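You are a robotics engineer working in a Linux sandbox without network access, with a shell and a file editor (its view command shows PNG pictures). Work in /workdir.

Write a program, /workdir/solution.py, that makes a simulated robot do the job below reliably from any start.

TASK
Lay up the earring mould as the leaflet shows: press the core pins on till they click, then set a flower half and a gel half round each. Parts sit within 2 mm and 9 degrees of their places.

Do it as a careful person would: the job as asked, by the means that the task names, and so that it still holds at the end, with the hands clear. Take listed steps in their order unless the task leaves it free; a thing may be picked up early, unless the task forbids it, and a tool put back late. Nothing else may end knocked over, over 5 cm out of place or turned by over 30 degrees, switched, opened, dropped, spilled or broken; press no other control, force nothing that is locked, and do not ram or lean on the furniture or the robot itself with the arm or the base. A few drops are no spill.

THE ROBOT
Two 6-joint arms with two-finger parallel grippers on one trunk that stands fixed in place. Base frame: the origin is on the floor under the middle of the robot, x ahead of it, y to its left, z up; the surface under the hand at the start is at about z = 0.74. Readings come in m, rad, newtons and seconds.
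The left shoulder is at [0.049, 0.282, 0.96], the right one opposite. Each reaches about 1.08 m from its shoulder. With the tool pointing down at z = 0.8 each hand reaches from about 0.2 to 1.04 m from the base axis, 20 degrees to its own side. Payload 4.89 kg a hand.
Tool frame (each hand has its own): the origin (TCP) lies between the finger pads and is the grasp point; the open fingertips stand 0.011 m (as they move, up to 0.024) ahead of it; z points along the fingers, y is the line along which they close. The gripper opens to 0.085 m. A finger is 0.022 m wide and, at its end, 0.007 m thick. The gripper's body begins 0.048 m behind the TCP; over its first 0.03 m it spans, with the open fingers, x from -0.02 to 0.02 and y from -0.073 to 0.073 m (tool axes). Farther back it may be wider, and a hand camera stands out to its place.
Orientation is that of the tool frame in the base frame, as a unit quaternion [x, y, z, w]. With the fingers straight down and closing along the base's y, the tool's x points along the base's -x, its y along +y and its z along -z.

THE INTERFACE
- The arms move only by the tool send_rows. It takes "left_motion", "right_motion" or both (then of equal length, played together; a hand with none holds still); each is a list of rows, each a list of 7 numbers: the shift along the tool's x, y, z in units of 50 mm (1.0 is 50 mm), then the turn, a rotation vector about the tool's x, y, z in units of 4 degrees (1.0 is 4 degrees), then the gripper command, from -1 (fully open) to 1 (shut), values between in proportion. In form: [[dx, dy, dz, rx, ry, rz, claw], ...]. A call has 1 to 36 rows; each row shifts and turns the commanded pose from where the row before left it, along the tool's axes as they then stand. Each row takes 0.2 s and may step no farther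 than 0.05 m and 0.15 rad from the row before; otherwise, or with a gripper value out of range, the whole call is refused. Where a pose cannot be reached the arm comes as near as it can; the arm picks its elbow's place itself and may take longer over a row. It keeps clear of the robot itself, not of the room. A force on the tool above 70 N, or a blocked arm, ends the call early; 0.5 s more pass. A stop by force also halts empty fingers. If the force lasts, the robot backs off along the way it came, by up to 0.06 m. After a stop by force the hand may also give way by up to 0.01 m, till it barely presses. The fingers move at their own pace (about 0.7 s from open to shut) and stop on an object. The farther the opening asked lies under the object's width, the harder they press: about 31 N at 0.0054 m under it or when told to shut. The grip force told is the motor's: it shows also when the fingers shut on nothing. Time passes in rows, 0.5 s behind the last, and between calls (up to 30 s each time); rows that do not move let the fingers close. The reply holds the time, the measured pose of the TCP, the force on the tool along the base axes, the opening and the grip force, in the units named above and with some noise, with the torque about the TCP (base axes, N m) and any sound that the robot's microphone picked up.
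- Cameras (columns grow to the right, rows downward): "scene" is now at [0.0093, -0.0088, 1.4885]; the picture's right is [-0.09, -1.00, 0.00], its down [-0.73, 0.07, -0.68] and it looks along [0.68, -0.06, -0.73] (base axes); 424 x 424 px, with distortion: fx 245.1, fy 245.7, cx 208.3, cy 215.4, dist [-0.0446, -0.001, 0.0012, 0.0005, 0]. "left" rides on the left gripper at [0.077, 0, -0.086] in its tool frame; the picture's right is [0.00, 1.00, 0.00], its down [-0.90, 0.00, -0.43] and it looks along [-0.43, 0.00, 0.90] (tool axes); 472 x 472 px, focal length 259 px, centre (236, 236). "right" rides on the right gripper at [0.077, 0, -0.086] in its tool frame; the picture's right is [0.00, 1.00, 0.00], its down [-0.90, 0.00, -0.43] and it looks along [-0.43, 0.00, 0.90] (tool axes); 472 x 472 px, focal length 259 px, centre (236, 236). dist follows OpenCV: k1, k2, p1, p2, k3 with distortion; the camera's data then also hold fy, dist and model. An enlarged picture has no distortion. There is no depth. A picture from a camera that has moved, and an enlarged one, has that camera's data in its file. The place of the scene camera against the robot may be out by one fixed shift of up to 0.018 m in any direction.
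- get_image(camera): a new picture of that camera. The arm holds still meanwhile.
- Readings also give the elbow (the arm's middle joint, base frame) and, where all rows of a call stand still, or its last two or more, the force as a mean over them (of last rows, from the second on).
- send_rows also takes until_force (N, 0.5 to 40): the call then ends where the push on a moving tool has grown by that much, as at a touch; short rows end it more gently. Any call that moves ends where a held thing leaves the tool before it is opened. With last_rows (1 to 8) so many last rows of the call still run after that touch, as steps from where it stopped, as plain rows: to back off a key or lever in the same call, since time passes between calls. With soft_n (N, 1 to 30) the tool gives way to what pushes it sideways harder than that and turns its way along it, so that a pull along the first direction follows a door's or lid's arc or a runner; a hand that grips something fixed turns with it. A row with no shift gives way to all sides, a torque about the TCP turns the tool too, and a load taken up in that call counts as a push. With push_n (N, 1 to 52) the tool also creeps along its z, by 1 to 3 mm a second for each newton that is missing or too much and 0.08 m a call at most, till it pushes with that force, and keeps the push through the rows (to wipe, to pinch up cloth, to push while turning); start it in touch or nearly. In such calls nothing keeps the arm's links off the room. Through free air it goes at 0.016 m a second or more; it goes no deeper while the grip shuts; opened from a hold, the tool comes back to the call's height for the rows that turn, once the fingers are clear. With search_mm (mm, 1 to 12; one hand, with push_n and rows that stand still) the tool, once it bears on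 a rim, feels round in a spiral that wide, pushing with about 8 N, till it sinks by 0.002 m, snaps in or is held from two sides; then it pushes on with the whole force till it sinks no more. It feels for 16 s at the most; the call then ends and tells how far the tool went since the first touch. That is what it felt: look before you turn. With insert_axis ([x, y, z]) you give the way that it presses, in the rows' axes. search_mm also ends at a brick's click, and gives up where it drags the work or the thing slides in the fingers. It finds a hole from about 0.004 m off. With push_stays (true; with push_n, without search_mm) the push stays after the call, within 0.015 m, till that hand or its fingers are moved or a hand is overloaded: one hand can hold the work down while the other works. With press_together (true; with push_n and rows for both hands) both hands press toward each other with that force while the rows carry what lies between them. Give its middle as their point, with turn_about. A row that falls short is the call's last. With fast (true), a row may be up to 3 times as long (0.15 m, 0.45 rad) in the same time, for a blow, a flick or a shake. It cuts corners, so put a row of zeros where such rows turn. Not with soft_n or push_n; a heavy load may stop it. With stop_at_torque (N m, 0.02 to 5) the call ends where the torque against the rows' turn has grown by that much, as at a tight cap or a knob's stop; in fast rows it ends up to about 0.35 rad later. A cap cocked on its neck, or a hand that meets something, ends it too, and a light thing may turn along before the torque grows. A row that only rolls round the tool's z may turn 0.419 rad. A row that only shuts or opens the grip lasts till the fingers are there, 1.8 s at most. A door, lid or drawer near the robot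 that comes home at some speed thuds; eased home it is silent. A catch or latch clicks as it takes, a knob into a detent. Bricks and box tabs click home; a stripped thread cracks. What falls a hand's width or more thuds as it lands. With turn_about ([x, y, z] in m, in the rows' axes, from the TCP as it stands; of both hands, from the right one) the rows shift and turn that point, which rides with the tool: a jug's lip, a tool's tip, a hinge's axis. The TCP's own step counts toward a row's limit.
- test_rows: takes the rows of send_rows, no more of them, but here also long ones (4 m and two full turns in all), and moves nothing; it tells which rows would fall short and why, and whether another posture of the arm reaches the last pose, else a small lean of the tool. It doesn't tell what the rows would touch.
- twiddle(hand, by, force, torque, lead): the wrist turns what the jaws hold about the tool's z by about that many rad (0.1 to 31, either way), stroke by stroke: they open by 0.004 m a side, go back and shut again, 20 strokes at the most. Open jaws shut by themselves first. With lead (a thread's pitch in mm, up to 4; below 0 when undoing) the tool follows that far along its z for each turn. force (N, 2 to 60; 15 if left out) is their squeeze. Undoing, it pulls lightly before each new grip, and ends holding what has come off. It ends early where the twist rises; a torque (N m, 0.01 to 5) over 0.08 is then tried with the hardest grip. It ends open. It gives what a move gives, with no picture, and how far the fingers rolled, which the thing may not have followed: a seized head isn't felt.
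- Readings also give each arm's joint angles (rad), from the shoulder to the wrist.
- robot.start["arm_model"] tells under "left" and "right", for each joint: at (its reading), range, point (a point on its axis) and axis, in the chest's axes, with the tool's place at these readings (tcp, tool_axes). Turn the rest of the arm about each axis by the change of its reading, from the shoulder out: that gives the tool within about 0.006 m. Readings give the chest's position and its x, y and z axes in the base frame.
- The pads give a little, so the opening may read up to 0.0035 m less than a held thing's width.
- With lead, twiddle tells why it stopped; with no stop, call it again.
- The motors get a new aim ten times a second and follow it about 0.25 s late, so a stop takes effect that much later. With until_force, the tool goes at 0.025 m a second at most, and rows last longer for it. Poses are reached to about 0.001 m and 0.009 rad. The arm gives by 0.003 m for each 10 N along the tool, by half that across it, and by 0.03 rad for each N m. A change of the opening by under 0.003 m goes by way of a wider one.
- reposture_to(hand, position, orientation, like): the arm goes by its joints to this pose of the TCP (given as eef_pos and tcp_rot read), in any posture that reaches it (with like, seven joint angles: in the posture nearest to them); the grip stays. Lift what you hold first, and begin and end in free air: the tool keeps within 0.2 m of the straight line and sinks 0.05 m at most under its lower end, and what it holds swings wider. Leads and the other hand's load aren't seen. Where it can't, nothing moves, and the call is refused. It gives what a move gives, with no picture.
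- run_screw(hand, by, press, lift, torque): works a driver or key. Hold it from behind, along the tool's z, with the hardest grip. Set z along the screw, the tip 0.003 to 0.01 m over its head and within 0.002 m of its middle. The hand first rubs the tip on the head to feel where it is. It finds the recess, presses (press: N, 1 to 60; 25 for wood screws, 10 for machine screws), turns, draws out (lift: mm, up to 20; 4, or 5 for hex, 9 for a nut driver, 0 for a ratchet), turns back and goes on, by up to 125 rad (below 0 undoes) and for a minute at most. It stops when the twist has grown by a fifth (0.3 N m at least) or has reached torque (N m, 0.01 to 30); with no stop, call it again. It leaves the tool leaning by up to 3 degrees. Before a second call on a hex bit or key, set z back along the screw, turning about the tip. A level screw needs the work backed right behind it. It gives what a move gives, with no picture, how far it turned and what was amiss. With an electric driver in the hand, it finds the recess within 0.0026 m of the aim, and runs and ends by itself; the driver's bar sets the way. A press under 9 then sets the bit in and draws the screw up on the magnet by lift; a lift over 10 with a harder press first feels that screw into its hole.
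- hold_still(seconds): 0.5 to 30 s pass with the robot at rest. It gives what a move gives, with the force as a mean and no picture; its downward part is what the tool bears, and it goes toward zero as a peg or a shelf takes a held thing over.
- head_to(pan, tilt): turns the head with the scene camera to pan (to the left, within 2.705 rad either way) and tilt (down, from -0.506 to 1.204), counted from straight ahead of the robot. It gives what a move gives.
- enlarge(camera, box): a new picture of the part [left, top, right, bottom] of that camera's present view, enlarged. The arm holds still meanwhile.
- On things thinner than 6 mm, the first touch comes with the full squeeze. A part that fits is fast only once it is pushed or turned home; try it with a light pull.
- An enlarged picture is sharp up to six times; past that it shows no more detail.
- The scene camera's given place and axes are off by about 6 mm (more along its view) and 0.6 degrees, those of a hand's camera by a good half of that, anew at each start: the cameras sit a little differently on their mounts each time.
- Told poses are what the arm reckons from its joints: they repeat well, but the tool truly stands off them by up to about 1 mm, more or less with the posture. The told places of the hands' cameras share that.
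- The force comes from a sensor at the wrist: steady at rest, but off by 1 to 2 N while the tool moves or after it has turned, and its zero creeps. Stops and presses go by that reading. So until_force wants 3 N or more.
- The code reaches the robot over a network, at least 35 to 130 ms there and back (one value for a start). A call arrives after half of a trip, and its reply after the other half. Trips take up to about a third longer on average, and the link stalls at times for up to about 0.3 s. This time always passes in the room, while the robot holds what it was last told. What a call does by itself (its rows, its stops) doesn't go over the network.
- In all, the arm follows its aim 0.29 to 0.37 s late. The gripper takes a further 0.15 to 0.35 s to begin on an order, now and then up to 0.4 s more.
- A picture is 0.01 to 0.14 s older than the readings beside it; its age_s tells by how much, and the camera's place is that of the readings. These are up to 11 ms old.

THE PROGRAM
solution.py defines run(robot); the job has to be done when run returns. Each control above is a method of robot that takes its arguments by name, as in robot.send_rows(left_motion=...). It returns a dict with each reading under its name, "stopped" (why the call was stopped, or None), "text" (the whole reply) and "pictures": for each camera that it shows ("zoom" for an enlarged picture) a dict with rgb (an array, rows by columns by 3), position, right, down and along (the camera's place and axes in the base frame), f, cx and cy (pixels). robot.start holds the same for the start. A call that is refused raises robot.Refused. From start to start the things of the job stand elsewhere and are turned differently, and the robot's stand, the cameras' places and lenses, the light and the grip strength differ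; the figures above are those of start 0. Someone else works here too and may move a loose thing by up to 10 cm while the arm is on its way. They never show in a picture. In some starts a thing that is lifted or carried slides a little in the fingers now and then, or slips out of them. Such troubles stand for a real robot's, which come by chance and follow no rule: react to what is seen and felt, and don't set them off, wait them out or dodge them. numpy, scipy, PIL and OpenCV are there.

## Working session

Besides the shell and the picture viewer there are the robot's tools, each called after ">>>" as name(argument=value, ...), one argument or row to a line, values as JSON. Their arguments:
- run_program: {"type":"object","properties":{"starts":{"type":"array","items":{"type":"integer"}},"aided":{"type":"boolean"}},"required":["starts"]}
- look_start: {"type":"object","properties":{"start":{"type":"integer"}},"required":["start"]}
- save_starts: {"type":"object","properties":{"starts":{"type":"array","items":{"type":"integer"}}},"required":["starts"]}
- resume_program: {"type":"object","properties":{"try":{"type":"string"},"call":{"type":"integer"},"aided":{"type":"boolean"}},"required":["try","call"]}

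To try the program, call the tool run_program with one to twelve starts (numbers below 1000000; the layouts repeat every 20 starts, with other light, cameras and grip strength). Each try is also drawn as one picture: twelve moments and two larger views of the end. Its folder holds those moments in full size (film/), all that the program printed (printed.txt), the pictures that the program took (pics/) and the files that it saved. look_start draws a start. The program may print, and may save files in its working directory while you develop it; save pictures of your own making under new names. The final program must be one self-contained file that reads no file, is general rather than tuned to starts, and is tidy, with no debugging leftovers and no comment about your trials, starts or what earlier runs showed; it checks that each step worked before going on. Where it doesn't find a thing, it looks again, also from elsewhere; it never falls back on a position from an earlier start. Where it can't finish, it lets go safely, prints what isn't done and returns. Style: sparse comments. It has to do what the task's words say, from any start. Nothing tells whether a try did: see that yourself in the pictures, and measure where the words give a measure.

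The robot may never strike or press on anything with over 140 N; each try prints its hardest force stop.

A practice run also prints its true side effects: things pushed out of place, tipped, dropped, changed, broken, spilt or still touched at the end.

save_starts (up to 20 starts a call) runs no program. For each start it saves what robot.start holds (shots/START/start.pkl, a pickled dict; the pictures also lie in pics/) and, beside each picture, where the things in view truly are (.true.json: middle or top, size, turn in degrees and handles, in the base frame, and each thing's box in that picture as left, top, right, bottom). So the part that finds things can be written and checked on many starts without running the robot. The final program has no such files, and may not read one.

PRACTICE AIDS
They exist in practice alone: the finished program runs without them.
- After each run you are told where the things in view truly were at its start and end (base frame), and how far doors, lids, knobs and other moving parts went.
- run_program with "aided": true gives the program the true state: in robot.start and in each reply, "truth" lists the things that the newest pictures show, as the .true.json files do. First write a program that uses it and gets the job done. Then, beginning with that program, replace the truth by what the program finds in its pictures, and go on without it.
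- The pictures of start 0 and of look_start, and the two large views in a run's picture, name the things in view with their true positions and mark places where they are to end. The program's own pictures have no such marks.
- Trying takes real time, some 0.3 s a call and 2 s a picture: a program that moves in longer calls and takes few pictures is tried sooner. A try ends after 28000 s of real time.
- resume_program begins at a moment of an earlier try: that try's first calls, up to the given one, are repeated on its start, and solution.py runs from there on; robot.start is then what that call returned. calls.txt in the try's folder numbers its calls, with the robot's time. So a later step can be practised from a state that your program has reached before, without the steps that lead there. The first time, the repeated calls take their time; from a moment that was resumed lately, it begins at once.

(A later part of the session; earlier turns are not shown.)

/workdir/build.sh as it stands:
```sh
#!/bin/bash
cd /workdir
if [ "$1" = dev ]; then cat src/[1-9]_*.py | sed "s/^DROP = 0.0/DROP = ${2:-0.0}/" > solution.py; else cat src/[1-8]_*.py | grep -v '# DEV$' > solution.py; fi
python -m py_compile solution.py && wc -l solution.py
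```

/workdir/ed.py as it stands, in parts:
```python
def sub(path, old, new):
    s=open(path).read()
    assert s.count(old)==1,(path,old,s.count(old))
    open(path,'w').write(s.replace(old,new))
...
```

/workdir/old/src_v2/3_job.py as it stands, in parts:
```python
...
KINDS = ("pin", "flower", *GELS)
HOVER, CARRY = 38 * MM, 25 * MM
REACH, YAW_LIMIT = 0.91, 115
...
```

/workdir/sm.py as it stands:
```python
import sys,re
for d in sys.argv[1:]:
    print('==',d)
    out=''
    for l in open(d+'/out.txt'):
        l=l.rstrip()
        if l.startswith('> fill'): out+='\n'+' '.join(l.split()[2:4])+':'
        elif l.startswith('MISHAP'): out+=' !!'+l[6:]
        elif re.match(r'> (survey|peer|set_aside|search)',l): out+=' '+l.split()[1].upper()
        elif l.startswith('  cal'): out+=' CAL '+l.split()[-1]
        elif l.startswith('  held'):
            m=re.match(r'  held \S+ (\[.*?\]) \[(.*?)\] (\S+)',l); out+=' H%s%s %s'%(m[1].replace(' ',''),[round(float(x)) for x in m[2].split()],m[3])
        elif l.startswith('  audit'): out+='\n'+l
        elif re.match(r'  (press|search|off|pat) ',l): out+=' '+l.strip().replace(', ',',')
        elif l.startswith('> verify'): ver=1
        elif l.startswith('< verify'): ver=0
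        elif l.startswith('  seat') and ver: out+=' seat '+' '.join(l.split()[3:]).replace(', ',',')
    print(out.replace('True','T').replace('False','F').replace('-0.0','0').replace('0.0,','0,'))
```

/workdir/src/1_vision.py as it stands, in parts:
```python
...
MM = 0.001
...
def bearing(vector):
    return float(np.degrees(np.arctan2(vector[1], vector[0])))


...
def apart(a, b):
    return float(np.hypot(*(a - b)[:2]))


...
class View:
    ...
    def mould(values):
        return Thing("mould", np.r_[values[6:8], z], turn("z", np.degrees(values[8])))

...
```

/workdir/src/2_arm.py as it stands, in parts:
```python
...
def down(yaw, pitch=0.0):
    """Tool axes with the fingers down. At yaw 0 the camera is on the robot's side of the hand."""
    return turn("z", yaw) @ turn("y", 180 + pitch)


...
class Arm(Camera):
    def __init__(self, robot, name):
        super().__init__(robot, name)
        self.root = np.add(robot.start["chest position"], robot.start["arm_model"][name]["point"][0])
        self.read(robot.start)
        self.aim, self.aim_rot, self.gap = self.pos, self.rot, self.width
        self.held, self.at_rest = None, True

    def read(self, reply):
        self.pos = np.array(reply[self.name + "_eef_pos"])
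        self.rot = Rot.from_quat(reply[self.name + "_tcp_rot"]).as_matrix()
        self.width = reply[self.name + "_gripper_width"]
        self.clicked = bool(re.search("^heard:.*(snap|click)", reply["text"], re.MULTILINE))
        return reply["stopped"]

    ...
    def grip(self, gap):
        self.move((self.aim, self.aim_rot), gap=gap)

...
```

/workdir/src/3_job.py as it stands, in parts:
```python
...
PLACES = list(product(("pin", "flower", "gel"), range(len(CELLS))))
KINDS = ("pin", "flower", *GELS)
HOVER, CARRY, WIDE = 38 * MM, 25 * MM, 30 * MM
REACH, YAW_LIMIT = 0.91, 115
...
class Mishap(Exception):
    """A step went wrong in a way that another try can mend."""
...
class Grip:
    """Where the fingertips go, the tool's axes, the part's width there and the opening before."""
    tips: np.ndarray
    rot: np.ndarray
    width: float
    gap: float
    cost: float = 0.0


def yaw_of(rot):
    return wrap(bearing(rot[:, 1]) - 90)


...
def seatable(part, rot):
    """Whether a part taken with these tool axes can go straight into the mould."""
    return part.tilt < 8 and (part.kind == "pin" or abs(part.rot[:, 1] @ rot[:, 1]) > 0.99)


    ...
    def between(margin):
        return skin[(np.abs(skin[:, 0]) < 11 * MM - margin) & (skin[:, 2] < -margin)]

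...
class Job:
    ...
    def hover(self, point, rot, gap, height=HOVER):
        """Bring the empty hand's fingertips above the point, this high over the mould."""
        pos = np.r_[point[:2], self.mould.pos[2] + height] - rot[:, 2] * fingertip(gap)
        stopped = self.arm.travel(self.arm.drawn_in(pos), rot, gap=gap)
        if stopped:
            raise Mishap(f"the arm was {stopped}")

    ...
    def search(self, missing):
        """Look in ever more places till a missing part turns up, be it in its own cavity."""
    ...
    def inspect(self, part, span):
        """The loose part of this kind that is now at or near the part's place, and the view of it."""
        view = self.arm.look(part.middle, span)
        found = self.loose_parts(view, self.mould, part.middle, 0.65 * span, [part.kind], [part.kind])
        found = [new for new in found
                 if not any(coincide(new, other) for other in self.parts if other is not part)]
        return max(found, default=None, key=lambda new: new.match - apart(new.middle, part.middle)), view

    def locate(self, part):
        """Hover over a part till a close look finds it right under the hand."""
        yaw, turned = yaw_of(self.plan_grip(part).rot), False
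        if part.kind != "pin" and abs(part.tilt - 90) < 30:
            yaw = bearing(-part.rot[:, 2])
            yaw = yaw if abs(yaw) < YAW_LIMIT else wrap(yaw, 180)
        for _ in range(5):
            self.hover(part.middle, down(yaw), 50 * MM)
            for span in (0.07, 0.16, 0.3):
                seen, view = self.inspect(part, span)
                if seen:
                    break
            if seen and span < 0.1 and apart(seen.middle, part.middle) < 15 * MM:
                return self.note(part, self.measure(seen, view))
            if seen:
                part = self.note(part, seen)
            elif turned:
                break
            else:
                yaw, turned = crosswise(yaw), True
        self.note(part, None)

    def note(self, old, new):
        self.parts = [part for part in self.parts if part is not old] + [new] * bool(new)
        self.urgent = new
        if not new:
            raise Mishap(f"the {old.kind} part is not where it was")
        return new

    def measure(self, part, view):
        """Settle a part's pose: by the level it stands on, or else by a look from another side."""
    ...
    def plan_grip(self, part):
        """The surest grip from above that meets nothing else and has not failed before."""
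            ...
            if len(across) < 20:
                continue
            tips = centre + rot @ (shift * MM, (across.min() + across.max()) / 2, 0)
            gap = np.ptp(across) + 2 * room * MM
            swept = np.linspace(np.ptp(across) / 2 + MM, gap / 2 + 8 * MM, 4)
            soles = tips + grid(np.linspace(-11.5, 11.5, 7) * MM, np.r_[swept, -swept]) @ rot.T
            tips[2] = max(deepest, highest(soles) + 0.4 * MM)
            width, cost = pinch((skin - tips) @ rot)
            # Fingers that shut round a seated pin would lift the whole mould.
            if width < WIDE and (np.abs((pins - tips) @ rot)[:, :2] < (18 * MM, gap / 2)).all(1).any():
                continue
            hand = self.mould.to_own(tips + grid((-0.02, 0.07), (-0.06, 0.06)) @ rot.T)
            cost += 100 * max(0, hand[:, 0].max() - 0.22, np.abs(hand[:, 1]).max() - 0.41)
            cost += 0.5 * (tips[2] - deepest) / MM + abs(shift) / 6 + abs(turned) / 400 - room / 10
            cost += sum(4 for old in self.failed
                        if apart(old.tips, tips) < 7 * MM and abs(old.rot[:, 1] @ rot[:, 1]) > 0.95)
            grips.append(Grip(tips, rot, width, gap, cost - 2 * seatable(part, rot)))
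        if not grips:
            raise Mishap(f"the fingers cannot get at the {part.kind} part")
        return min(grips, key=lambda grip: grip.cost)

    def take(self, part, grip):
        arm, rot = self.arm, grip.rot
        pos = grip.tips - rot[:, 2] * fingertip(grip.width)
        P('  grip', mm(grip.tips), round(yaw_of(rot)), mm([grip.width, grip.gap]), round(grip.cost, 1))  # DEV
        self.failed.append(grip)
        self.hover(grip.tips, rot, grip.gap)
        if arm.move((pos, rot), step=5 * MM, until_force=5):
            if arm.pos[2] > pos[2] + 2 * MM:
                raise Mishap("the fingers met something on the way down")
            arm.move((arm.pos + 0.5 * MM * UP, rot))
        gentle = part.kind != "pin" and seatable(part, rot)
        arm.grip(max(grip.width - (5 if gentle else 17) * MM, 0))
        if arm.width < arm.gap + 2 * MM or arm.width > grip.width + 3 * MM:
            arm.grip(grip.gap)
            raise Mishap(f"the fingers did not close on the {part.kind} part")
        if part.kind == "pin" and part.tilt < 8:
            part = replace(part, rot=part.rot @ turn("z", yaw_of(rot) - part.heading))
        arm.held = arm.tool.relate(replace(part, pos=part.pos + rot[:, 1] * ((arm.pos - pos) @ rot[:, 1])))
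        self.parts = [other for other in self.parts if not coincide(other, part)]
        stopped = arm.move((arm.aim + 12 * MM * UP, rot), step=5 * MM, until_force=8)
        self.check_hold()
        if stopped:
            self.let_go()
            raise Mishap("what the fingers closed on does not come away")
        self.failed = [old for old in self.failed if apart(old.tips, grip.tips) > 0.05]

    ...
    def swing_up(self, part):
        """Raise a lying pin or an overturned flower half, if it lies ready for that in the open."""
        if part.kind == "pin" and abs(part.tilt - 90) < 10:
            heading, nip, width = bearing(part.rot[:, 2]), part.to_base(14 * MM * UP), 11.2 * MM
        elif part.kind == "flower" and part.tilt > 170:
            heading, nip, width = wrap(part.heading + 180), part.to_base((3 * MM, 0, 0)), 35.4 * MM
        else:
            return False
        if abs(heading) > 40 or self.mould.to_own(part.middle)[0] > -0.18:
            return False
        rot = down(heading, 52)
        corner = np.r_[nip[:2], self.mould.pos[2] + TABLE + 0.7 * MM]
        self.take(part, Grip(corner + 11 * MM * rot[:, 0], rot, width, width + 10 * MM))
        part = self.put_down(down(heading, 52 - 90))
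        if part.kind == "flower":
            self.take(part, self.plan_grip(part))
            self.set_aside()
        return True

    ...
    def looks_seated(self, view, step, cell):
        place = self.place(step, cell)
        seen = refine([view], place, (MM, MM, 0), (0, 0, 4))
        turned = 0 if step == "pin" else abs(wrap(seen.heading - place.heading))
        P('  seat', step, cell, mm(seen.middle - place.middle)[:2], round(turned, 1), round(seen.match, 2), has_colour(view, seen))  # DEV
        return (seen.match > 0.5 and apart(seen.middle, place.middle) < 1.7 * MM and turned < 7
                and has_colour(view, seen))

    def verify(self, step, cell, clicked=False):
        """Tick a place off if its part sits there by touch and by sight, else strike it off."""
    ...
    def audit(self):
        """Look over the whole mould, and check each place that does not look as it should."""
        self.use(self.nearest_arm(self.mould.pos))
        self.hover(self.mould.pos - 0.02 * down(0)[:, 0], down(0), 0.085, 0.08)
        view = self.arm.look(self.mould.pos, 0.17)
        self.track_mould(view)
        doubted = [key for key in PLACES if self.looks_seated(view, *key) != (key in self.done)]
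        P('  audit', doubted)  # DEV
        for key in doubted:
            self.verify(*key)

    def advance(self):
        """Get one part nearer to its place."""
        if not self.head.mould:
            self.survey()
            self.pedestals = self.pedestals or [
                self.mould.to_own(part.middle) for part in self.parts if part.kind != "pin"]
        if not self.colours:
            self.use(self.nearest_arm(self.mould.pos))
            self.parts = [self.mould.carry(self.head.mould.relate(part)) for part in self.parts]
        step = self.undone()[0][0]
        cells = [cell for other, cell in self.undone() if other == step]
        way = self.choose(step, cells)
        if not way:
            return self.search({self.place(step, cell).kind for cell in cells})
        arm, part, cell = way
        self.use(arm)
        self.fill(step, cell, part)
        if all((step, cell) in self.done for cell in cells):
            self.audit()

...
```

>>> run_program(
  starts=[33,30,31,37,38,39],
  aided=true,
)

```text
start 33: the program ran to its end; ended at 1049 s after 703 calls; force stops 0; side effects: none; picture: runs/025_start33/film.png
truly, at the start (base frame, m): flower half middle [0.595, 0.03, 0.763], turned -90.0 degrees; beige gel half middle [0.663, -0.322, 0.763], turned -90.0 degrees; flower half middle [0.595, -0.04, 0.763], turned -90.0 degrees; beige gel half middle [0.663, -0.392, 0.763], turned -90.0 degrees; flower half middle [0.663, 0.03, 0.763], turned -90.0 degrees; pink gel half middle [0.731, -0.322, 0.763], turned -90.0 degrees; flower half middle [0.663, -0.04, 0.763], turned -90.0 degrees; pink gel half middle [0.731, -0.392, 0.763], turned -90.0 degrees; flower half middle [0.731, 0.03, 0.763], turned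 -90.0 degrees; green gel half middle [0.595, -0.322, 0.763], turned -90.0 degrees; flower half middle [0.731, -0.04, 0.763], turned -90.0 degrees; green gel half middle [0.595, -0.392, 0.763], turned -90.0 degrees; core pin middle [0.629, 0.064, 0.763], turned 36.0 degrees; core pin middle [0.804, -0.137, 0.763], turned -117.0 degrees; core pin middle [0.53, -0.422, 0.745], turned 90.0 degrees; core pin middle [0.561, -0.003, 0.763], turned 7.0 degrees
truly, at the end (base frame, m): flower half middle [0.66, -0.157, 0.762], turned -91.0 degrees; beige gel half middle [0.608, -0.139, 0.762], turned -89.0 degrees; flower half middle [0.609, -0.194, 0.762], turned 89.0 degrees; beige gel half middle [0.608, -0.211, 0.762], turned 89.0 degrees; flower half middle [0.712, -0.157, 0.762], turned -90.0 degrees; pink gel half middle [0.66, -0.139, 0.762], turned -90.0 degrees; flower half middle [0.66, -0.193, 0.762], turned 91.0 degrees; pink gel half middle [0.66, -0.212, 0.762], turned 90.0 degrees; flower half middle [0.608, -0.157, 0.762], turned -89.0 degrees; green gel half middle [0.712, -0.139, 0.762], turned -90.0 degrees; flower half middle [0.712, -0.193, 0.762], turned 91.0 degrees; green gel half middle [0.712, -0.211, 0.762], turned 92.0 degrees; core pin middle [0.608, -0.147, 0.771], turned 36.0 degrees; core pin middle [0.712, -0.204, 0.771], turned -102.0 degrees; core pin middle [0.712, -0.147, 0.771], turned -119.0 degrees; core pin middle [0.608, -0.204, 0.771], turned 11.0 degrees
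{'the pin part slipped out of the fingers.': 1, 'the flower part slipped out of the fingers.': 1, 'the green part slipped out of the fingers.': 2, 'the beige part slipped out of the fingers.': 1, 'The mould is laid up.': 1}

start 30: the program ran to its end; ended at 1142 s after 722 calls; force stops 0; side effects: none; picture: runs/025_start30/film.png
truly, at the start (base frame, m): flower half middle [0.495, -0.02, 0.763], turned -90.0 degrees; beige gel half middle [0.563, -0.372, 0.763], turned -90.0 degrees; flower half middle [0.495, -0.09, 0.763], turned -90.0 degrees; beige gel half middle [0.563, -0.442, 0.763], turned -90.0 degrees; flower half middle [0.563, -0.02, 0.763], turned -90.0 degrees; pink gel half middle [0.631, -0.372, 0.763], turned -90.0 degrees; flower half middle [0.563, -0.09, 0.763], turned -90.0 degrees; pink gel half middle [0.631, -0.442, 0.763], turned -90.0 degrees; flower half middle [0.631, -0.02, 0.763], turned -90.0 degrees; green gel half middle [0.495, -0.372, 0.763], turned -90.0 degrees; flower half middle [0.631, -0.09, 0.763], turned -90.0 degrees; green gel half middle [0.495, -0.442, 0.763], turned -90.0 degrees; core pin middle [0.534, 0.019, 0.763], turned 55.0 degrees; core pin middle [0.7, -0.395, 0.763], turned 97.0 degrees; core pin middle [0.584, 0.034, 0.763], turned 16.0 degrees; core pin middle [0.646, -0.615, 0.751], turned -21.0 degrees
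truly, at the end (base frame, m): flower half middle [0.507, -0.207, 0.762], turned -90.0 degrees; beige gel half middle [0.508, -0.262, 0.762], turned 91.0 degrees; flower half middle [0.507, -0.244, 0.762], turned 93.0 degrees; beige gel half middle [0.508, -0.189, 0.762], turned -90.0 degrees; flower half middle [0.559, -0.208, 0.762], turned -92.0 degrees; pink gel half middle [0.56, -0.262, 0.762], turned 92.0 degrees; flower half middle [0.56, -0.244, 0.762], turned 91.0 degrees; pink gel half middle [0.56, -0.189, 0.762], turned -91.0 degrees; flower half middle [0.611, -0.207, 0.762], turned -92.0 degrees; green gel half middle [0.611, -0.189, 0.762], turned -89.0 degrees; flower half middle [0.612, -0.244, 0.762], turned 92.0 degrees; green gel half middle [0.612, -0.262, 0.762], turned 90.0 degrees; core pin middle [0.508, -0.197, 0.771], turned 55.0 degrees; core pin middle [0.612, -0.197, 0.771], turned 98.0 degrees; core pin middle [0.56, -0.197, 0.771], turned 15.0 degrees; core pin middle [0.612, -0.254, 0.771], turned 69.0 degrees
{'the flower part slipped out of the fingers.': 3, 'the green part slipped out of the fingers.': 2, 'the pink part slipped out of the fingers.': 2, 'what the fingers closed on does not come away.': 1, 'the beige part slipped out of the fingers.': 1, 'The mould is laid up.': 1}

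start 31: the program ran to its end; ended at 983 s after 638 calls; force stops 1, the hardest at 70 N; side effects: none; picture: runs/025_start31/film.png
truly, at the start (base frame, m): flower half middle [0.645, 0.13, 0.763], turned -90.0 degrees; beige gel half middle [0.713, -0.222, 0.763], turned -90.0 degrees; flower half middle [0.645, 0.06, 0.763], turned -90.0 degrees; beige gel half middle [0.713, -0.292, 0.763], turned -90.0 degrees; flower half middle [0.713, 0.13, 0.763], turned -90.0 degrees; pink gel half middle [0.781, -0.222, 0.763], turned -90.0 degrees; flower half middle [0.713, 0.06, 0.763], turned -90.0 degrees; pink gel half middle [0.781, -0.292, 0.763], turned -90.0 degrees; flower half middle [0.781, 0.13, 0.763], turned -90.0 degrees; green gel half middle [0.645, -0.222, 0.763], turned -90.0 degrees; flower half middle [0.781, 0.06, 0.763], turned -90.0 degrees; green gel half middle [0.645, -0.292, 0.763], turned -90.0 degrees; core pin middle [0.58, 0.054, 0.745], turned -90.0 degrees; core pin middle [0.588, -0.078, 0.751], turned 128.0 degrees; core pin middle [0.55, 0.154, 0.751], turned 35.0 degrees; core pin middle [0.636, -0.255, 0.763], turned 48.0 degrees
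truly, at the end (base frame, m): flower half middle [0.658, -0.057, 0.762], turned -92.0 degrees; beige gel half middle [0.658, -0.038, 0.762], turned -91.0 degrees; flower half middle [0.763, -0.093, 0.762], turned 87.0 degrees; beige gel half middle [0.658, -0.111, 0.762], turned 90.0 degrees; flower half middle [0.71, -0.056, 0.762], turned -92.0 degrees; pink gel half middle [0.71, -0.039, 0.762], turned -91.0 degrees; flower half middle [0.659, -0.093, 0.762], turned 90.0 degrees; pink gel half middle [0.71, -0.111, 0.762], turned 90.0 degrees; flower half middle [0.763, -0.056, 0.762], turned -89.0 degrees; green gel half middle [0.763, -0.038, 0.762], turned -91.0 degrees; flower half middle [0.711, -0.093, 0.762], turned 91.0 degrees; green gel half middle [0.762, -0.111, 0.762], turned 89.0 degrees; core pin middle [0.763, -0.103, 0.772], turned 9.0 degrees; core pin middle [0.71, -0.046, 0.771], turned 129.0 degrees; core pin middle [0.658, -0.046, 0.771], turned 35.0 degrees; core pin middle [0.71, -0.103, 0.771], turned 49.0 degrees
{'the flower part slipped out of the fingers.': 1, 'the green part slipped out of the fingers.': 1, 'the fingers did not close on the green part.': 1, 'the pink part slipped out of the fingers.': 1, 'the pink part is not where it was.': 1, 'The mould is laid up.': 1}

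start 37: the program ran to its end; ended at 1143 s after 731 calls; force stops 0; side effects: none; picture: runs/025_start37/film.png
truly, at the start (base frame, m): flower half middle [0.645, 0.03, 0.763], turned -90.0 degrees; beige gel half middle [0.713, -0.322, 0.763], turned -90.0 degrees; flower half middle [0.645, -0.04, 0.763], turned -90.0 degrees; beige gel half middle [0.713, -0.392, 0.763], turned -90.0 degrees; flower half middle [0.713, 0.03, 0.763], turned -90.0 degrees; pink gel half middle [0.781, -0.322, 0.763], turned -90.0 degrees; flower half middle [0.713, -0.04, 0.763], turned -90.0 degrees; pink gel half middle [0.781, -0.392, 0.763], turned -90.0 degrees; flower half middle [0.781, 0.03, 0.763], turned -90.0 degrees; green gel half middle [0.645, -0.322, 0.763], turned -90.0 degrees; flower half middle [0.781, -0.04, 0.763], turned -90.0 degrees; green gel half middle [0.645, -0.392, 0.763], turned -90.0 degrees; core pin middle [0.729, 0.094, 0.763], turned -45.0 degrees; core pin middle [0.806, -0.432, 0.763], turned -89.0 degrees; core pin middle [0.834, -0.085, 0.763], turned -83.0 degrees; core pin middle [0.778, -0.557, 0.751], turned -135.0 degrees
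truly, at the end (base frame, m): flower half middle [0.659, -0.156, 0.762], turned -91.0 degrees; beige gel half middle [0.659, -0.138, 0.762], turned -90.0 degrees; flower half middle [0.711, -0.156, 0.762], turned -90.0 degrees; flower half middle [0.763, -0.156, 0.762], turned -90.0 degrees; flower half middle [0.659, -0.193, 0.762], turned 90.0 degrees; pink gel half middle [0.711, -0.211, 0.767], turned 1.0 degrees; flower half middle [0.763, -0.193, 0.762], turned 91.0 degrees; green gel half middle [0.763, -0.211, 0.762], turned 90.0 degrees; core pin middle [0.711, -0.146, 0.771], turned -45.0 degrees; core pin middle [0.763, -0.203, 0.771], turned -45.0 degrees; core pin middle [0.659, -0.146, 0.771], turned 54.0 degrees; core pin middle [0.711, -0.203, 0.771], turned 100.0 degrees; earring mould middle [0.711, -0.175, 0.758], turned -90.0 degrees; folded green t-shirt middle [0.499, 0.557, 0.771], turned -89.0 degrees; folded green t-shirt middle [0.508, 0.562, 0.75], turned -91.0 degrees; cream middle [0.687, 0.53, 0.757], turned -90.0 degrees
(step, cell).kind for cell in cells})
           ~~~~~~~~~~~^^^^^^^^^^^^^^^^^^^^^^^^^^^^^^^^^^^^^^^^^^^^^^^^^
  File "solution.py", line 1384, in wrapped
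    res = fn(*a, **k)
  File "solution.py", line 852, in search
    assert self.searched < 24  # DEV
           ^^^^^^^^^^^^^^^^^^
AssertionError

{'the flower part slipped out of the fingers.': 1, 'the green part slipped out of the fingers.': 4, 'the green part is not where it was.': 1, 'the pink part slipped out of the fingers.': 1, 'the pink part is not where it was.': 1, 'the part met something above its place.': 1}

start 38: the program ran to its end; ended at 1065 s after 692 calls; force stops 0; side effects: none; picture: runs/025_start38/film.png
truly, at the start (base frame, m): flower half middle [0.495, -0.02, 0.763], turned -90.0 degrees; beige gel half middle [0.563, -0.372, 0.763], turned -90.0 degrees; flower half middle [0.495, -0.09, 0.763], turned -90.0 degrees; beige gel half middle [0.563, -0.442, 0.763], turned -90.0 degrees; flower half middle [0.563, -0.02, 0.763], turned -90.0 degrees; pink gel half middle [0.631, -0.372, 0.763], turned -90.0 degrees; flower half middle [0.563, -0.09, 0.763], turned -90.0 degrees; pink gel half middle [0.631, -0.442, 0.763], turned -90.0 degrees; flower half middle [0.631, -0.02, 0.763], turned -90.0 degrees; green gel half middle [0.495, -0.372, 0.763], turned -90.0 degrees; flower half middle [0.631, -0.09, 0.763], turned -90.0 degrees; green gel half middle [0.495, -0.442, 0.763], turned -90.0 degrees; core pin middle [0.553, 0.142, 0.751], turned -86.0 degrees; core pin middle [0.657, -0.327, 0.763], turned -59.0 degrees; core pin middle [0.606, 0.119, 0.763], turned -84.0 degrees; core pin middle [0.458, 0.116, 0.763], turned -92.0 degrees
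truly, at the end (base frame, m): flower half middle [0.507, -0.207, 0.762], turned -91.0 degrees; beige gel half middle [0.508, -0.189, 0.762], turned -91.0 degrees; flower half middle [0.611, -0.207, 0.762], turned -89.0 degrees; beige gel half middle [0.508, -0.262, 0.762], turned 91.0 degrees; flower half middle [0.56, -0.207, 0.762], turned -90.0 degrees; pink gel half middle [0.559, -0.189, 0.762], turned -90.0 degrees; flower half middle [0.56, -0.243, 0.762], turned 90.0 degrees; pink gel half middle [0.56, -0.261, 0.762], turned 89.0 degrees; flower half middle [0.508, -0.243, 0.762], turned 90.0 degrees; green gel half middle [0.612, -0.261, 0.762], turned 91.0 degrees; flower half middle [0.611, -0.243, 0.762], turned 90.0 degrees; green gel half middle [0.611, -0.189, 0.762], turned -89.0 degrees; core pin middle [0.56, -0.197, 0.771], turned -162.0 degrees; core pin middle [0.612, -0.254, 0.771], turned -59.0 degrees; core pin middle [0.612, -0.197, 0.771], turned -82.0 degrees; core pin middle [0.56, -0.254, 0.771], turned -120.0 degrees
{'the flower part slipped out of the fingers.': 1, 'the fingers did not close on the flower part.': 1, 'the green part slipped out of the fingers.': 3, 'the pink part slipped out of the fingers.': 2, 'the pink part is not where it was.': 1, 'the beige part slipped out of the fingers.': 3, 'The mould is laid up.': 1}

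start 39: the program ran to its end; ended at 949 s after 647 calls; force stops 0; side effects: none; picture: runs/025_start39/film.png
truly, at the start (base frame, m): flower half middle [0.495, 0.08, 0.763], turned -90.0 degrees; beige gel half middle [0.563, -0.272, 0.763], turned -90.0 degrees; flower half middle [0.495, 0.01, 0.763], turned -90.0 degrees; beige gel half middle [0.563, -0.342, 0.763], turned -90.0 degrees; flower half middle [0.563, 0.08, 0.763], turned -90.0 degrees; pink gel half middle [0.631, -0.272, 0.763], turned -90.0 degrees; flower half middle [0.563, 0.01, 0.763], turned -90.0 degrees; pink gel half middle [0.631, -0.342, 0.763], turned -90.0 degrees; flower half middle [0.631, 0.08, 0.763], turned -90.0 degrees; green gel half middle [0.495, -0.272, 0.763], turned -90.0 degrees; flower half middle [0.631, 0.01, 0.763], turned -90.0 degrees; green gel half middle [0.495, -0.342, 0.763], turned -90.0 degrees; core pin middle [0.421, -0.088, 0.751], turned 130.0 degrees; core pin middle [0.691, -0.221, 0.763], turned 149.0 degrees; core pin middle [0.685, 0.012, 0.763], turned 120.0 degrees; core pin middle [0.537, -0.443, 0.763], turned 119.0 degrees
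truly, at the end (base frame, m): flower half middle [0.509, -0.107, 0.762], turned -90.0 degrees; beige gel half middle [0.509, -0.089, 0.762], turned -91.0 degrees; flower half middle [0.612, -0.107, 0.762], turned -89.0 degrees; beige gel half middle [0.508, -0.162, 0.762], turned 89.0 degrees; flower half middle [0.56, -0.108, 0.762], turned -91.0 degrees; pink gel half middle [0.56, -0.09, 0.762], turned -90.0 degrees; flower half middle [0.509, -0.144, 0.762], turned 89.0 degrees; pink gel half middle [0.561, -0.162, 0.762], turned 92.0 degrees; flower half middle [0.56, -0.144, 0.762], turned 91.0 degrees; green gel half middle [0.612, -0.089, 0.762], turned -89.0 degrees; flower half middle [0.613, -0.144, 0.762], turned 88.0 degrees; green gel half middle [0.612, -0.162, 0.762], turned 88.0 degrees; core pin middle [0.509, -0.097, 0.771], turned -34.0 degrees; core pin middle [0.613, -0.154, 0.771], turned 147.0 degrees; core pin middle [0.56, -0.097, 0.771], turned 122.0 degrees; core pin middle [0.561, -0.154, 0.771], turned 119.0 degrees
{'the pin part slipped out of the fingers.': 2, 'the flower part slipped out of the fingers.': 1, 'The mould is laid up.': 1}
```

```bash
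cd /workdir; grep -n 'force' runs/025_start31/out.txt | grep -v "until_force" | cut -c1-260 | head; n=$(grep -n -i 'above 70\|70 N\|overload' runs/025_start31/out.txt | head -1 | cut -d: -f1); echo $n; [ -n "$n" ] && sed -n "$((n-22)),$((n+14))p" runs/025_start31/out.txt | cut -c1-260
```

```text
723:  #425 t658.0 r grip<take [754.0, -109.9, 796.8] [-106.7, 0.4, 0.2] F [-1.7, -0.5, 2.2] w 16.5 1.2  ['heard: pop', 'stops so far: 1, the hardest at 70 N', 'stopped in row 1 (right hand): the force on the tool passed its limit at 70 N (the readings are from
723
  #411 t630.3 r grip<take [644.9, -296.5, 782.8] [-90.1, -0.2, -0.2] F [0.4, -1.0, 0.5] w 34.8 13.2  
  #412 t631.7 r take<fill [644.7, -296.8, 794.6] [-90.1, -0.2, -0.2] F [-0.6, 0.2, -0.5] w 34.8 13.2 {'until_force': 8} 
> set_half gel 5
  #413 t632.7 r travel<carry [644.8, -296.6, 810.7] [-90.1, -0.2, -0.2] F [-0.2, 0.3, -0.4] w 34.8 13.8  
MISHAP (dropped by test) None
MISHAP the green part slipped out of the fingers
  #416 t640.2 r let_go<clear_hand [760.5, -106.4, 823.3] [89.8, -0.0, -0.3] F [-4.3, 8.1, -0.5] w 29.6 0.1  
> fill gel 5 green@[760.7, -110.5, 759.3] h-89.9 t0.2 m0.00
> locate green@[760.7, -110.5, 759.3] h-89.9 t0.2 m0.00
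  #417 t642.9 r travel<hover [760.4, -110.7, 820.5] [30.3, -0.2, -0.1] F [-3.1, 5.7, 0.3] w 49.6 0.1  
  #419 pic 75 inspect<locate
< find_parts [green@[753.0, -109.9, 769.3] h10.7 t86.0 m0.83]
> measure green@[753.0, -109.9, 769.3] h10.7 t86.0 m0.83 <<run_path>.View object at 0x7fdddc3abc50>
  #420 t648.6 r travel<hover [752.9, -109.9, 821.0] [-59.6, -0.1, 0.2] F [-0.6, 1.5, -0.9] w 49.6 0.1  
  #422 pic 76 measure<locate
< find_parts []
< confirm green@[753.1, -109.5, 768.1] h11.0 t86.9 m0.63
< measure green@[753.1, -109.5, 768.1] h11.0 t86.9 m0.63
< locate green@[753.1, -109.5, 768.1] h11.0 t86.9 m0.63
  grip [752.4, -109.5, 764.6] -107 [32.7, 44.5] 4.1
  #423 t654.3 r travel<hover [752.7, -110.2, 822.0] [-106.7, -0.2, 0.1] F [0.1, -0.3, -0.7] w 44.7 0.0  
  #424 t656.5 r take<fill [752.2, -109.9, 787.8] [-106.6, -0.2, 0.1] F [0.5, 0.2, 0.5] w 44.7 0.1 {'until_force': 5} 
  #425 t658.0 r grip<take [754.0, -109.9, 796.8] [-106.7, 0.4, 0.2] F [-1.7, -0.5, 2.2] w 16.5 1.2  ['heard: pop', 'stops so far: 1, the hardest at 70 N', 'stopped in row 1 (right hand): the force on the tool passed its limit at 70 N (the readings are from aft
  #426 t659.5 r grip<take [754.4, -109.8, 795.9] [-106.7, 0.4, 0.2] F [-0.1, 0.5, 0.1] w 45.2 0.1  ['stops so far: 1, the hardest at 70 N']
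MISHAP the fingers did not close on the green part
  #427 t660.5 r let_go<clear_hand [754.3, -109.6, 821.2] [-106.7, 0.5, 0.3] F [0.1, 0.2, 0.1] w 45.2 0.0  ['stops so far: 1, the hardest at 70 N']
> fill gel 5 green@[753.1, -109.5, 768.1] h11.0 t86.9 m0.63
> locate green@[753.1, -109.5, 768.1] h11.0 t86.9 m0.63
  #428 t666.0 r travel<hover [754.2, -109.5, 821.0] [73.6, -0.2, 0.0] F [-4.4, 7.6, 0.0] w 49.9 0.0  ['stops so far: 1, the hardest at 70 N']
  #430 pic 77 inspect<locate
< find_parts [green@[754.0, -113.9, 763.1] h-101.0 t0.0 m0.94]
> measure green@[754.0, -113.9, 763.1] h-101.0 t0.0 m0.94 <<run_path>.View object at 0x7fdddc3abc50>
< measure green@[754.1, -113.4, 762.0] h-101.0 t0.0 m0.94
< locate green@[754.1, -113.4, 762.0] h-101.0 t0.0 m0.94
  #431 pic 78 fill<advance
< find_parts []
< find_parts []
```

```bash
cd /workdir && python sm.py runs/025_start37 | tail -22 | cut -c1-260
```

```text
flower 4: !! (dropped by test) None !! the flower part slipped out of the fingers
flower 4: H[-0.9,-0.3,0.0][0, 0, 0] 0.73 off [0.4,0.6,2.1] pat 0.3 seat [0,0.3] 0.2 0.82 T
flower 5: H[-1.2,0.1,0.0][0, 0, 0] 0.81 off [-0.1,-0.2,3.4] pat 0.3 seat [-0.1,0.0] 1.1 0.86 T
flower 3: H[-1.2,0,0.0][0, 0, 0] 0.8 off [0.3,0.3,4.0] pat 0.4 seat [0.1,-0.2] 1.5 0.86 T
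flower 1: H[-1.0,-0.1,0.0][0, 0, -1] 0.79 off [-0.9,-0.4,3.5] pat 0.2 seat [0,-0.4] 0.1 0.85 T
  audit []
gel 5: !! (dropped by test) None !! the green part slipped out of the fingers
gel 5: H[-0.4,0,0][0, 0, 0] 0.92 off [-0.1,0.4,3.8] pat 0.4 seat [0,0.1] 0.3 0.93 T
gel 4: !! (dropped by test) None !! the green part slipped out of the fingers
gel 4: !! the green part is not where it was
gel 3: !! (dropped by test) None !! the pink part slipped out of the fingers
gel 3: !! the pink part is not where it was
gel 1: H[0.7,-0.2,0.0][0, 0, 0] 0.92 off [0,-0.1,3.2] pat 0.3 seat [-0.1,0.1] 0.1 0.89 T
gel 0: H[-1.0,0,0][0, 0, 1] 0.93 off [0.1,0,2.8] pat 0.1 seat [-0.2,0.1] 0.8 0.93 T
gel 3: H[0.7,-0.3,0][0, 0, 0] 0.88 !! the part met something above its place SET_ASIDE
gel 2: H[-0.1,0.1,0][0, 0, 0] 0.93 off [0.3,-0.3,3.3] pat 0.2 seat [-0.1,-0.2] 1.0 0.94 T SEARCH
  audit [('gel', 2)] pat 0.1 seat [-0.1,-0.1] 0.7 0.94 T SURVEY
gel 4: !! (dropped by test) None !! the green part slipped out of the fingers
gel 4: SET_ASIDE
gel 4: !! (dropped by test) None !! the green part slipped out of the fingers
gel 4: H[0,-0.2,0][0, 0, 0] 0.92 off [0.1,0,3.5] pat 0.1 seat [-0.2,-0.1] 0.8 0.95 T SEARCH
  audit [('gel', 2)] pat 0.1 seat [-0.1,-0.1] 0.9 0.93 T SURVEY PEER PEER PEER PEER PEER PEER PEER PEER PEER PEER PEER PEER PEER CAL -1.2 PEER PEER SURVEY PEER PEER PEER PEER PEER
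```

```bash
cd /workdir && cat t20.py cr.py t19.py; grep -n 'pink' runs/025_start37/out.txt | cut -c1-200 | head -30
```

```text
exec(open('dev.py').read())
# close looks (span<=.16) that show the point
ims=[];n=int(sys.argv[1])
for d,p in zip(sys.argv[2::2],sys.argv[3::2]):
    p=np.array(eval(p));row=[]
    for i,l in list(enumerate(load(d)))[::-1]:
        if 'eye' not in l or l['tag'][:4] not in ('insp','meas','peer','audi'): continue
        v=view(l);u=v.project(p);r=0.03/v.pixel_size(p)
        if (u>r*.5).all() and (u<472-r*.5).all() and l['span']<.25:
            im=overlay(v,fits(l));k=270/(2*r)
            im=cv2.warpAffine(im,np.array([[k,0,135-k*u[0]],[0,k,135-k*u[1]]]),(270,270),flags=cv2.INTER_CUBIC)
            cv2.putText(im,f"{d.split('start')[-1]}:{i} {l['tag'][:7]} {l['span']}",(3,14),0,.5,(0,255,0),1);row.append(im)
    ims+=(row+[np.zeros((270,270,3),np.uint8)]*n)[:n]
montage(ims,n,270)
exec(open('dev.py').read())
# cr.py n run x,y,z [run x,y,z ...]: last n hand pictures that show the point, cropped
n=int(sys.argv[1]);ims=[]
for d,p in zip(sys.argv[2::2],sys.argv[3::2]):
    p=np.array(eval(p));row=[]
    for i,l in list(enumerate(load(d)))[::-1]:
        if 'eye' not in l: continue
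        v=view(l);u=v.project(p);r=0.035/v.pixel_size(p)
        if (u>r*.5).all() and (u<472-r*.5).all():
            im=overlay(v,fits(l));k=250/(2*r)
            im=cv2.warpAffine(im,np.array([[k,0,125-k*u[0]],[0,k,125-k*u[1]]]),(250,250),flags=cv2.INTER_CUBIC)
            cv2.putText(im,f"{d.split('start')[-1]}:{i} {l['tag'][:14]}",(3,14),0,.5,(0,255,0),1);row.append((l['tag'][:4],im))
    keep=[];cnt={}
    for t,im in row:
        cnt[t]=cnt.get(t,0)+1
        if cnt[t]<=dict(surv=1,find=0,peer=2,audi=0).get(t,9): keep.append(im)
    ims+=(keep+[keep[0]*0]*n)[:n]
montage(ims,n,250)
exec(open('dev.py').read())
# re-run logged find_parts: run ids
for d,ids in zip(sys.argv[1::2],sys.argv[2::2]):
    L=load(d)
    for i in eval(ids+','):
        for name,a in L[i].get('args',[]):
            if name=='find_parts':
                t0=time.time();fs=find_parts(view(L[i]),a[0],a[1],a[2],[Thing(*k) for k in a[3]],a[4])
                print(d[-7:],i,'%.1fs'%(time.time()-t0),fs,flush=True)
14:< find_parts [pink@[798.2, -319.1, 772.3] h89.7 t0.0 m0.84]
26:< find_parts [pink@[798.0, -389.0, 772.3] h89.7 t0.0 m0.87, pink@[798.2, -319.1, 772.3] h89.8 t0.0 m0.85]
680:> fill gel 3 pink@[781.5, -393.1, 763.1] h89.6 t0.0 m0.87
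681:> locate pink@[781.5, -393.1, 763.1] h89.6 t0.0 m0.87
684:< find_parts [pink@[781.1, -392.7, 762.6] h89.8 t0.0 m0.98]
685:> measure pink@[781.1, -392.7, 762.6] h89.8 t0.0 m0.98 <<run_path>.View object at 0x7f554b2efc50>
686:< measure pink@[781.1, -392.8, 762.5] h89.8 t0.0 m0.98
687:< locate pink@[781.1, -392.8, 762.5] h89.8 t0.0 m0.98
696:MISHAP the pink part slipped out of the fingers
698:> fill gel 3 pink@[711.4, -210.4, 759.7] h-90.2 t0.1 m0.00
699:> locate pink@[711.4, -210.4, 759.7] h-90.2 t0.1 m0.00
704:< find_parts [pink@[709.3, -211.2, 767.7] h-33.3 t86.2 m0.75]
709:< find_parts [pink@[708.8, -211.6, 768.4] h-30.9 t86.7 m0.75]
714:< find_parts [pink@[709.1, -211.6, 768.0] h-27.2 t86.9 m0.75]
719:< find_parts [pink@[708.9, -211.4, 768.3] h-30.9 t86.6 m0.74]
724:< find_parts [pink@[708.4, -212.0, 770.0] h-38.1 t86.9 m0.74]
725:MISHAP the pink part is not where it was
807:> fill gel 3 pink@[781.9, -323.1, 763.0] h89.8 t0.0 m0.85
808:> locate pink@[781.9, -323.1, 763.0] h89.8 t0.0 m0.85
812:< find_parts [pink@[781.3, -322.8, 762.8] h89.9 t0.0 m0.97]
813:> measure pink@[781.3, -322.8, 762.8] h89.9 t0.0 m0.97 <<run_path>.View object at 0x7f554b2efc50>
814:< measure pink@[781.3, -323.0, 762.5] h89.9 t0.0 m0.97
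815:< locate pink@[781.3, -323.0, 762.5] h89.9 t0.0 m0.97
827:< fit_held pink@[710.3, -211.4, 790.0] h-90.1 t0.0 m0.88
828:  held pink [0.7, -0.3, -0.0] [-0.   -0.    0.02] 0.88
840:> fill gel 2 pink@[501.0, -24.7, 742.2] h-90.1 t0.0 m0.00
841:> locate pink@[501.0, -24.7, 742.2] h-90.1 t0.0 m0.00
844:< find_parts [pink@[501.1, -24.1, 741.7] h-89.4 t0.0 m0.98]
845:> measure pink@[501.1, -24.1, 741.7] h-89.4 t0.0 m0.98 <<run_path>.View object at 0x7f554b2efc50>
846:< measure pink@[501.1, -24.5, 742.5] h-89.4 t0.0 m0.98
```

```bash
cd /workdir && sed -n 696,726p runs/025_start37/out.txt | cut -c1-200; grep -n -B22 'green part is not where' runs/025_start37/out.txt | cut -c1-200;  python t20.py 5 runs/025_start37 .711,-.211,.767
```

```text
MISHAP the pink part slipped out of the fingers
  #399 t616.2 r let_go<clear_hand [711.6, -205.1, 823.7] [89.8, 0.3, -0.0] F [-9.3, -2.0, 2.7] w 29.7 0.0  
> fill gel 3 pink@[711.4, -210.4, 759.7] h-90.2 t0.1 m0.00
> locate pink@[711.4, -210.4, 759.7] h-90.2 t0.1 m0.00
  #400 t618.9 r travel<hover [711.3, -210.1, 821.2] [30.0, 0.1, 0.1] F [-6.2, -0.5, 1.2] w 49.5 0.0  
  #402 pic 81 inspect<locate
< find_parts []
  #403 pic 82 inspect<locate
< find_parts [pink@[709.3, -211.2, 767.7] h-33.3 t86.2 m0.75]
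  #404 t624.9 r travel<hover [709.1, -211.0, 821.4] [30.1, -0.0, 0.1] F [-6.3, -1.0, 1.7] w 49.5 0.0  
  #406 pic 83 inspect<locate
< find_parts []
  #407 pic 84 inspect<locate
< find_parts [pink@[708.8, -211.6, 768.4] h-30.9 t86.7 m0.75]
  #408 t630.8 r travel<hover [708.9, -212.0, 821.3] [30.1, -0.0, 0.1] F [-5.9, -1.0, 1.8] w 49.5 0.0  
  #410 pic 85 inspect<locate
< find_parts []
  #411 pic 86 inspect<locate
< find_parts [pink@[709.1, -211.6, 768.0] h-27.2 t86.9 m0.75]
  #412 t636.9 r travel<hover [708.9, -212.0, 821.3] [29.5, -0.0, 0.1] F [-6.1, -1.2, 1.6] w 49.5 0.0  
  #414 pic 87 inspect<locate
< find_parts []
  #415 pic 88 inspect<locate
< find_parts [pink@[708.9, -211.4, 768.3] h-30.9 t86.6 m0.74]
  #416 t643.0 r travel<hover [709.5, -211.1, 821.3] [29.5, 0.1, 0.1] F [-6.5, -1.5, 1.9] w 49.5 0.1  
  #418 pic 89 inspect<locate
< find_parts []
  #419 pic 90 inspect<locate
< find_parts [pink@[708.4, -212.0, 770.0] h-38.1 t86.9 m0.74]
MISHAP the pink part is not where it was
> fill gel 1 beige@[713.1, -392.9, 762.9] h89.7 t0.0 m0.85
657-  #374 t569.9 r take<fill [645.1, -327.4, 794.8] [-90.0, 0.0, -0.3] F [-0.2, -0.2, -0.2] w 34.8 14.4 {'until_force': 8} 
658-> set_half gel 4
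659-  #375 t570.8 r travel<carry [645.2, -327.3, 810.2] [-90.0, 0.0, -0.2] F [-0.4, -0.1, 0.1] w 34.8 14.4  
660-MISHAP (dropped by test) None
661-MISHAP the green part slipped out of the fingers
662-  #378 t575.7 r let_go<clear_hand [762.6, -143.1, 823.9] [-90.0, 0.0, -0.2] F [-0.7, 0.0, -0.7] w 29.7 0.0  
663-> fill gel 4 green@[761.6, -138.0, 759.7] h90.1 t0.2 m0.00
664-> locate green@[761.6, -138.0, 759.7] h90.1 t0.2 m0.00
665-  #379 t578.3 r travel<hover [762.4, -137.7, 822.3] [-29.8, -0.1, -0.2] F [-3.0, -0.8, 0.6] w 49.5 0.1  
666-  #381 pic 74 inspect<locate
667-< find_parts []
668-  #382 pic 75 inspect<locate
669-< find_parts []
670-  #383 pic 76 inspect<locate
671-< find_parts []
672-  #384 t588.6 r travel<hover [761.9, -137.8, 822.1] [60.3, -0.2, 0.0] F [-8.4, -1.8, 2.7] w 49.5 0.1  
673-  #386 pic 77 inspect<locate
674-< find_parts []
675-  #387 pic 78 inspect<locate
676-< find_parts []
677-  #388 pic 79 inspect<locate
678-< find_parts []
679:MISHAP the green part is not where it was
```

View /workdir/m.png

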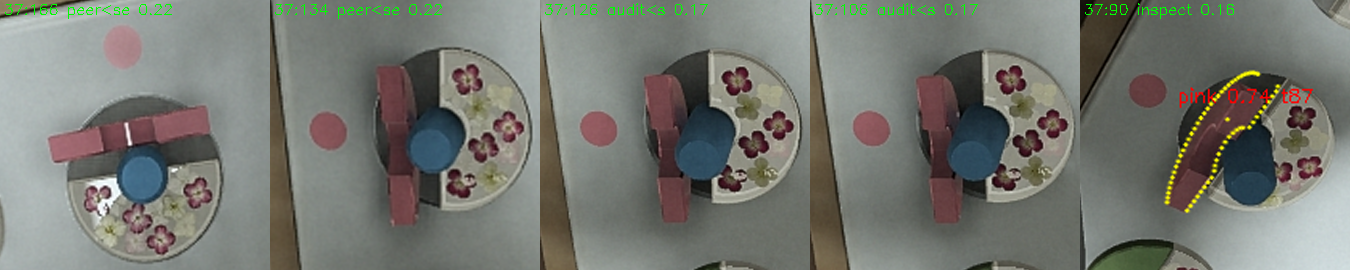

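```bash
cd /workdir && cat runs/02[1-5]*/out.txt | grep -o "heard: [^']*" | sort | uniq -c; cp -r src old/src_025
cat > e1.py <<'EOF'
exec(open('ed.py').read())
sub(A, '''        self.read(robot.start)
        self.aim, self.aim_rot, self.gap = self.pos, self.rot, self.width
        self.held, self.at_rest = None, True
''', '''        self.held, self.at_rest, self.popped = None, True, False
        self.read(robot.start)
        self.aim, self.aim_rot, self.gap = self.pos, self.rot, self.width
''')
sub(A, '''        self.clicked = bool(re.search("^heard:.*(snap|click)", reply["text"], re.MULTILINE))
''', '''        heard = "".join(re.findall("^heard:.*", reply["text"], re.MULTILINE))
        self.clicked = "snap" in heard or "click" in heard
        self.popped |= "pop" in heard
''')
sub(J, 'HOVER, CARRY, WIDE = 38 * MM, 25 * MM, 30 * MM', 'HOVER, CARRY = 38 * MM, 25 * MM')
sub(J, '''    """Where the fingertips go, the tool's axes, the part's width there and the opening before."""''',
 '''    """Where the fingertips go, the tool's axes, the part's width and the openings before and after."""''')
sub(J, '''    gap: float
    cost''', '''    gap: float
    shut: float
    cost''')
between(J, '    def locate(self, part):', '    def note(self', '''    def locate(self, part):
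        """Hover over a part, from one side after another, till a close look finds it under the hand."""
        stands = []
        while len(stands) < 7:
            yaws = [yaw_of(self.plan_grip(part).rot), 90, -90, 0]
            if part.kind != "pin" and abs(part.tilt - 90) < 30:
                yaws = [bearing(side * part.rot[:, 2]) for side in (-1, 1)] + yaws
            tried = [yaw for spot, yaw in stands if apart(spot, part.middle) < 15 * MM]
            yaws = [yaw for yaw in yaws if abs(yaw) <= YAW_LIMIT and all(abs(yaw - old) > 25 for old in tried)]
            if not yaws:
                break
            stands.append((part.middle, yaws[0]))
            self.hover(part.middle, down(yaws[0]), 50 * MM)
            for span in (0.07, 0.16, 0.3):
                seen, view = self.inspect(part, span)
                if seen and span < 0.1 and apart(seen.middle, part.middle) < 15 * MM:
                    return self.note(part, self.measure(seen, view))
                if seen:
                    part = self.note(part, seen)
                    break
        self.note(part, None)

''')
sub(J, '''            # Fingers that shut round a seated pin would lift the whole mould.
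            if width < WIDE and (np.abs((pins - tips) @ rot)[:, :2] < (18 * MM, gap / 2)).all(1).any():
                continue
''', '''            squeeze = 5 * MM if part.kind != "pin" and seatable(part, rot) else 17 * MM
            # The fingers must stop short of any seated pin between them, or they would wrench it off.
            stops = [2 * y + 12 * MM for x, y, _ in np.abs((pins - tips) @ rot) if x < 18 * MM and y < gap / 2]
            shut = max(0, width - squeeze, *stops)
            cost += np.inf if shut > width - 4 * MM else 0
''')
sub(J, '''            grips.append(Grip(tips, rot, width, gap, cost - 2 * seatable(part, rot)))
        if not grips:
            raise Mishap(f"the fingers cannot get at the {part.kind} part")
''', '''            grips.append(Grip(tips, rot, width, gap, shut, cost - 2 * seatable(part, rot)))
''')
sub(J, '''        self.failed.append(grip)
''', '''        if np.isinf(grip.cost):
            raise Mishap(f"the fingers cannot get at the {part.kind} part")
        self.failed.append(grip)
''')
sub(J, '''        gentle = part.kind != "pin" and seatable(part, rot)
        arm.grip(max(grip.width - (5 if gentle else 17) * MM, 0))
''', '''        arm.grip(grip.shut)
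''')
sub(J, '''        self.take(part, Grip(corner + 11 * MM * rot[:, 0], rot, width, width + 10 * MM))
''', '''        tips = corner + 11 * MM * rot[:, 0]
        self.take(part, Grip(tips, rot, width, width + 10 * MM, max(width - 17 * MM, 0)))
''')
sub(J, '''        doubted = [key for key in PLACES if self.looks_seated(view, *key) != (key in self.done)]
''', '''        popped = any(arm.popped for arm in self.arms)
        doubted = [key for key in PLACES
                   if self.looks_seated(view, *key) != (key in self.done) or (popped and key[0] == "pin")]
''')
sub(J, '''        """Look over the whole mould, and check each place that does not look as it should."""''',
 '''        """Check each place that does not look as it should, and every pin if one was heard to pop."""''')
sub(J, '''        for key in doubted:
            self.verify(*key)
''', '''        for key in doubted:
            self.verify(*key)
        for arm in self.arms:
            arm.popped = False
''')
sub(J, '''        if all((step, cell) in self.done for cell in cells):
''', '''        if arm.popped or all((step, cell) in self.done for cell in cells):
''')
EOF
cat ed.py; python e1.py && ./build.sh dev && grep -n -A3 'self.note(part, None)' src/3_job.py; grep -n '#39[6-9] ' runs/025_start37/out.txt | cut -c1-120; sed -n '395,401p' runs/025_start37/calls.txt | cut -c1-150
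```

```text
      8 heard: pop
    217 heard: snap
      1 heard: thud

def sub(path, old, new):
    s=open(path).read()
    assert s.count(old)==1,(path,old,s.count(old))
    open(path,'w').write(s.replace(old,new))
def between(path, a, b, new):
    s=open(path).read(); i=s.index(a); j=s.index(b,i)
    open(path,'w').write(s[:i]+new+s[j:])
V,A,J,D='src/1_vision.py','src/2_arm.py','src/3_job.py','src/9_dev.py'
1429 solution.py
254:        self.note(part, None)
255-
256-    def note(self, old, new):
257-        self.parts = [part for part in self.parts if part is not old] + [new] * bool(new)
694:  #396 t608.3 r travel<carry [780.4, -397.6, 810.9] [-90.2, -0.3, -0.2] F [-0.5, 0.1, -0.4] w 34.8 14.2  
697:  #399 t616.2 r let_go<clear_hand [711.6, -205.1, 823.7] [89.8, 0.3, -0.0] F [-9.3, -2.0, 2.7] w 29.7 0.0  
395 607.4 s send_rows
396 608.3 s send_rows
397 614.0 s send_rows
398 615.3 s send_rows
399 616.2 s send_rows
400 618.9 s send_rows
401 620.0 s hold_still
```

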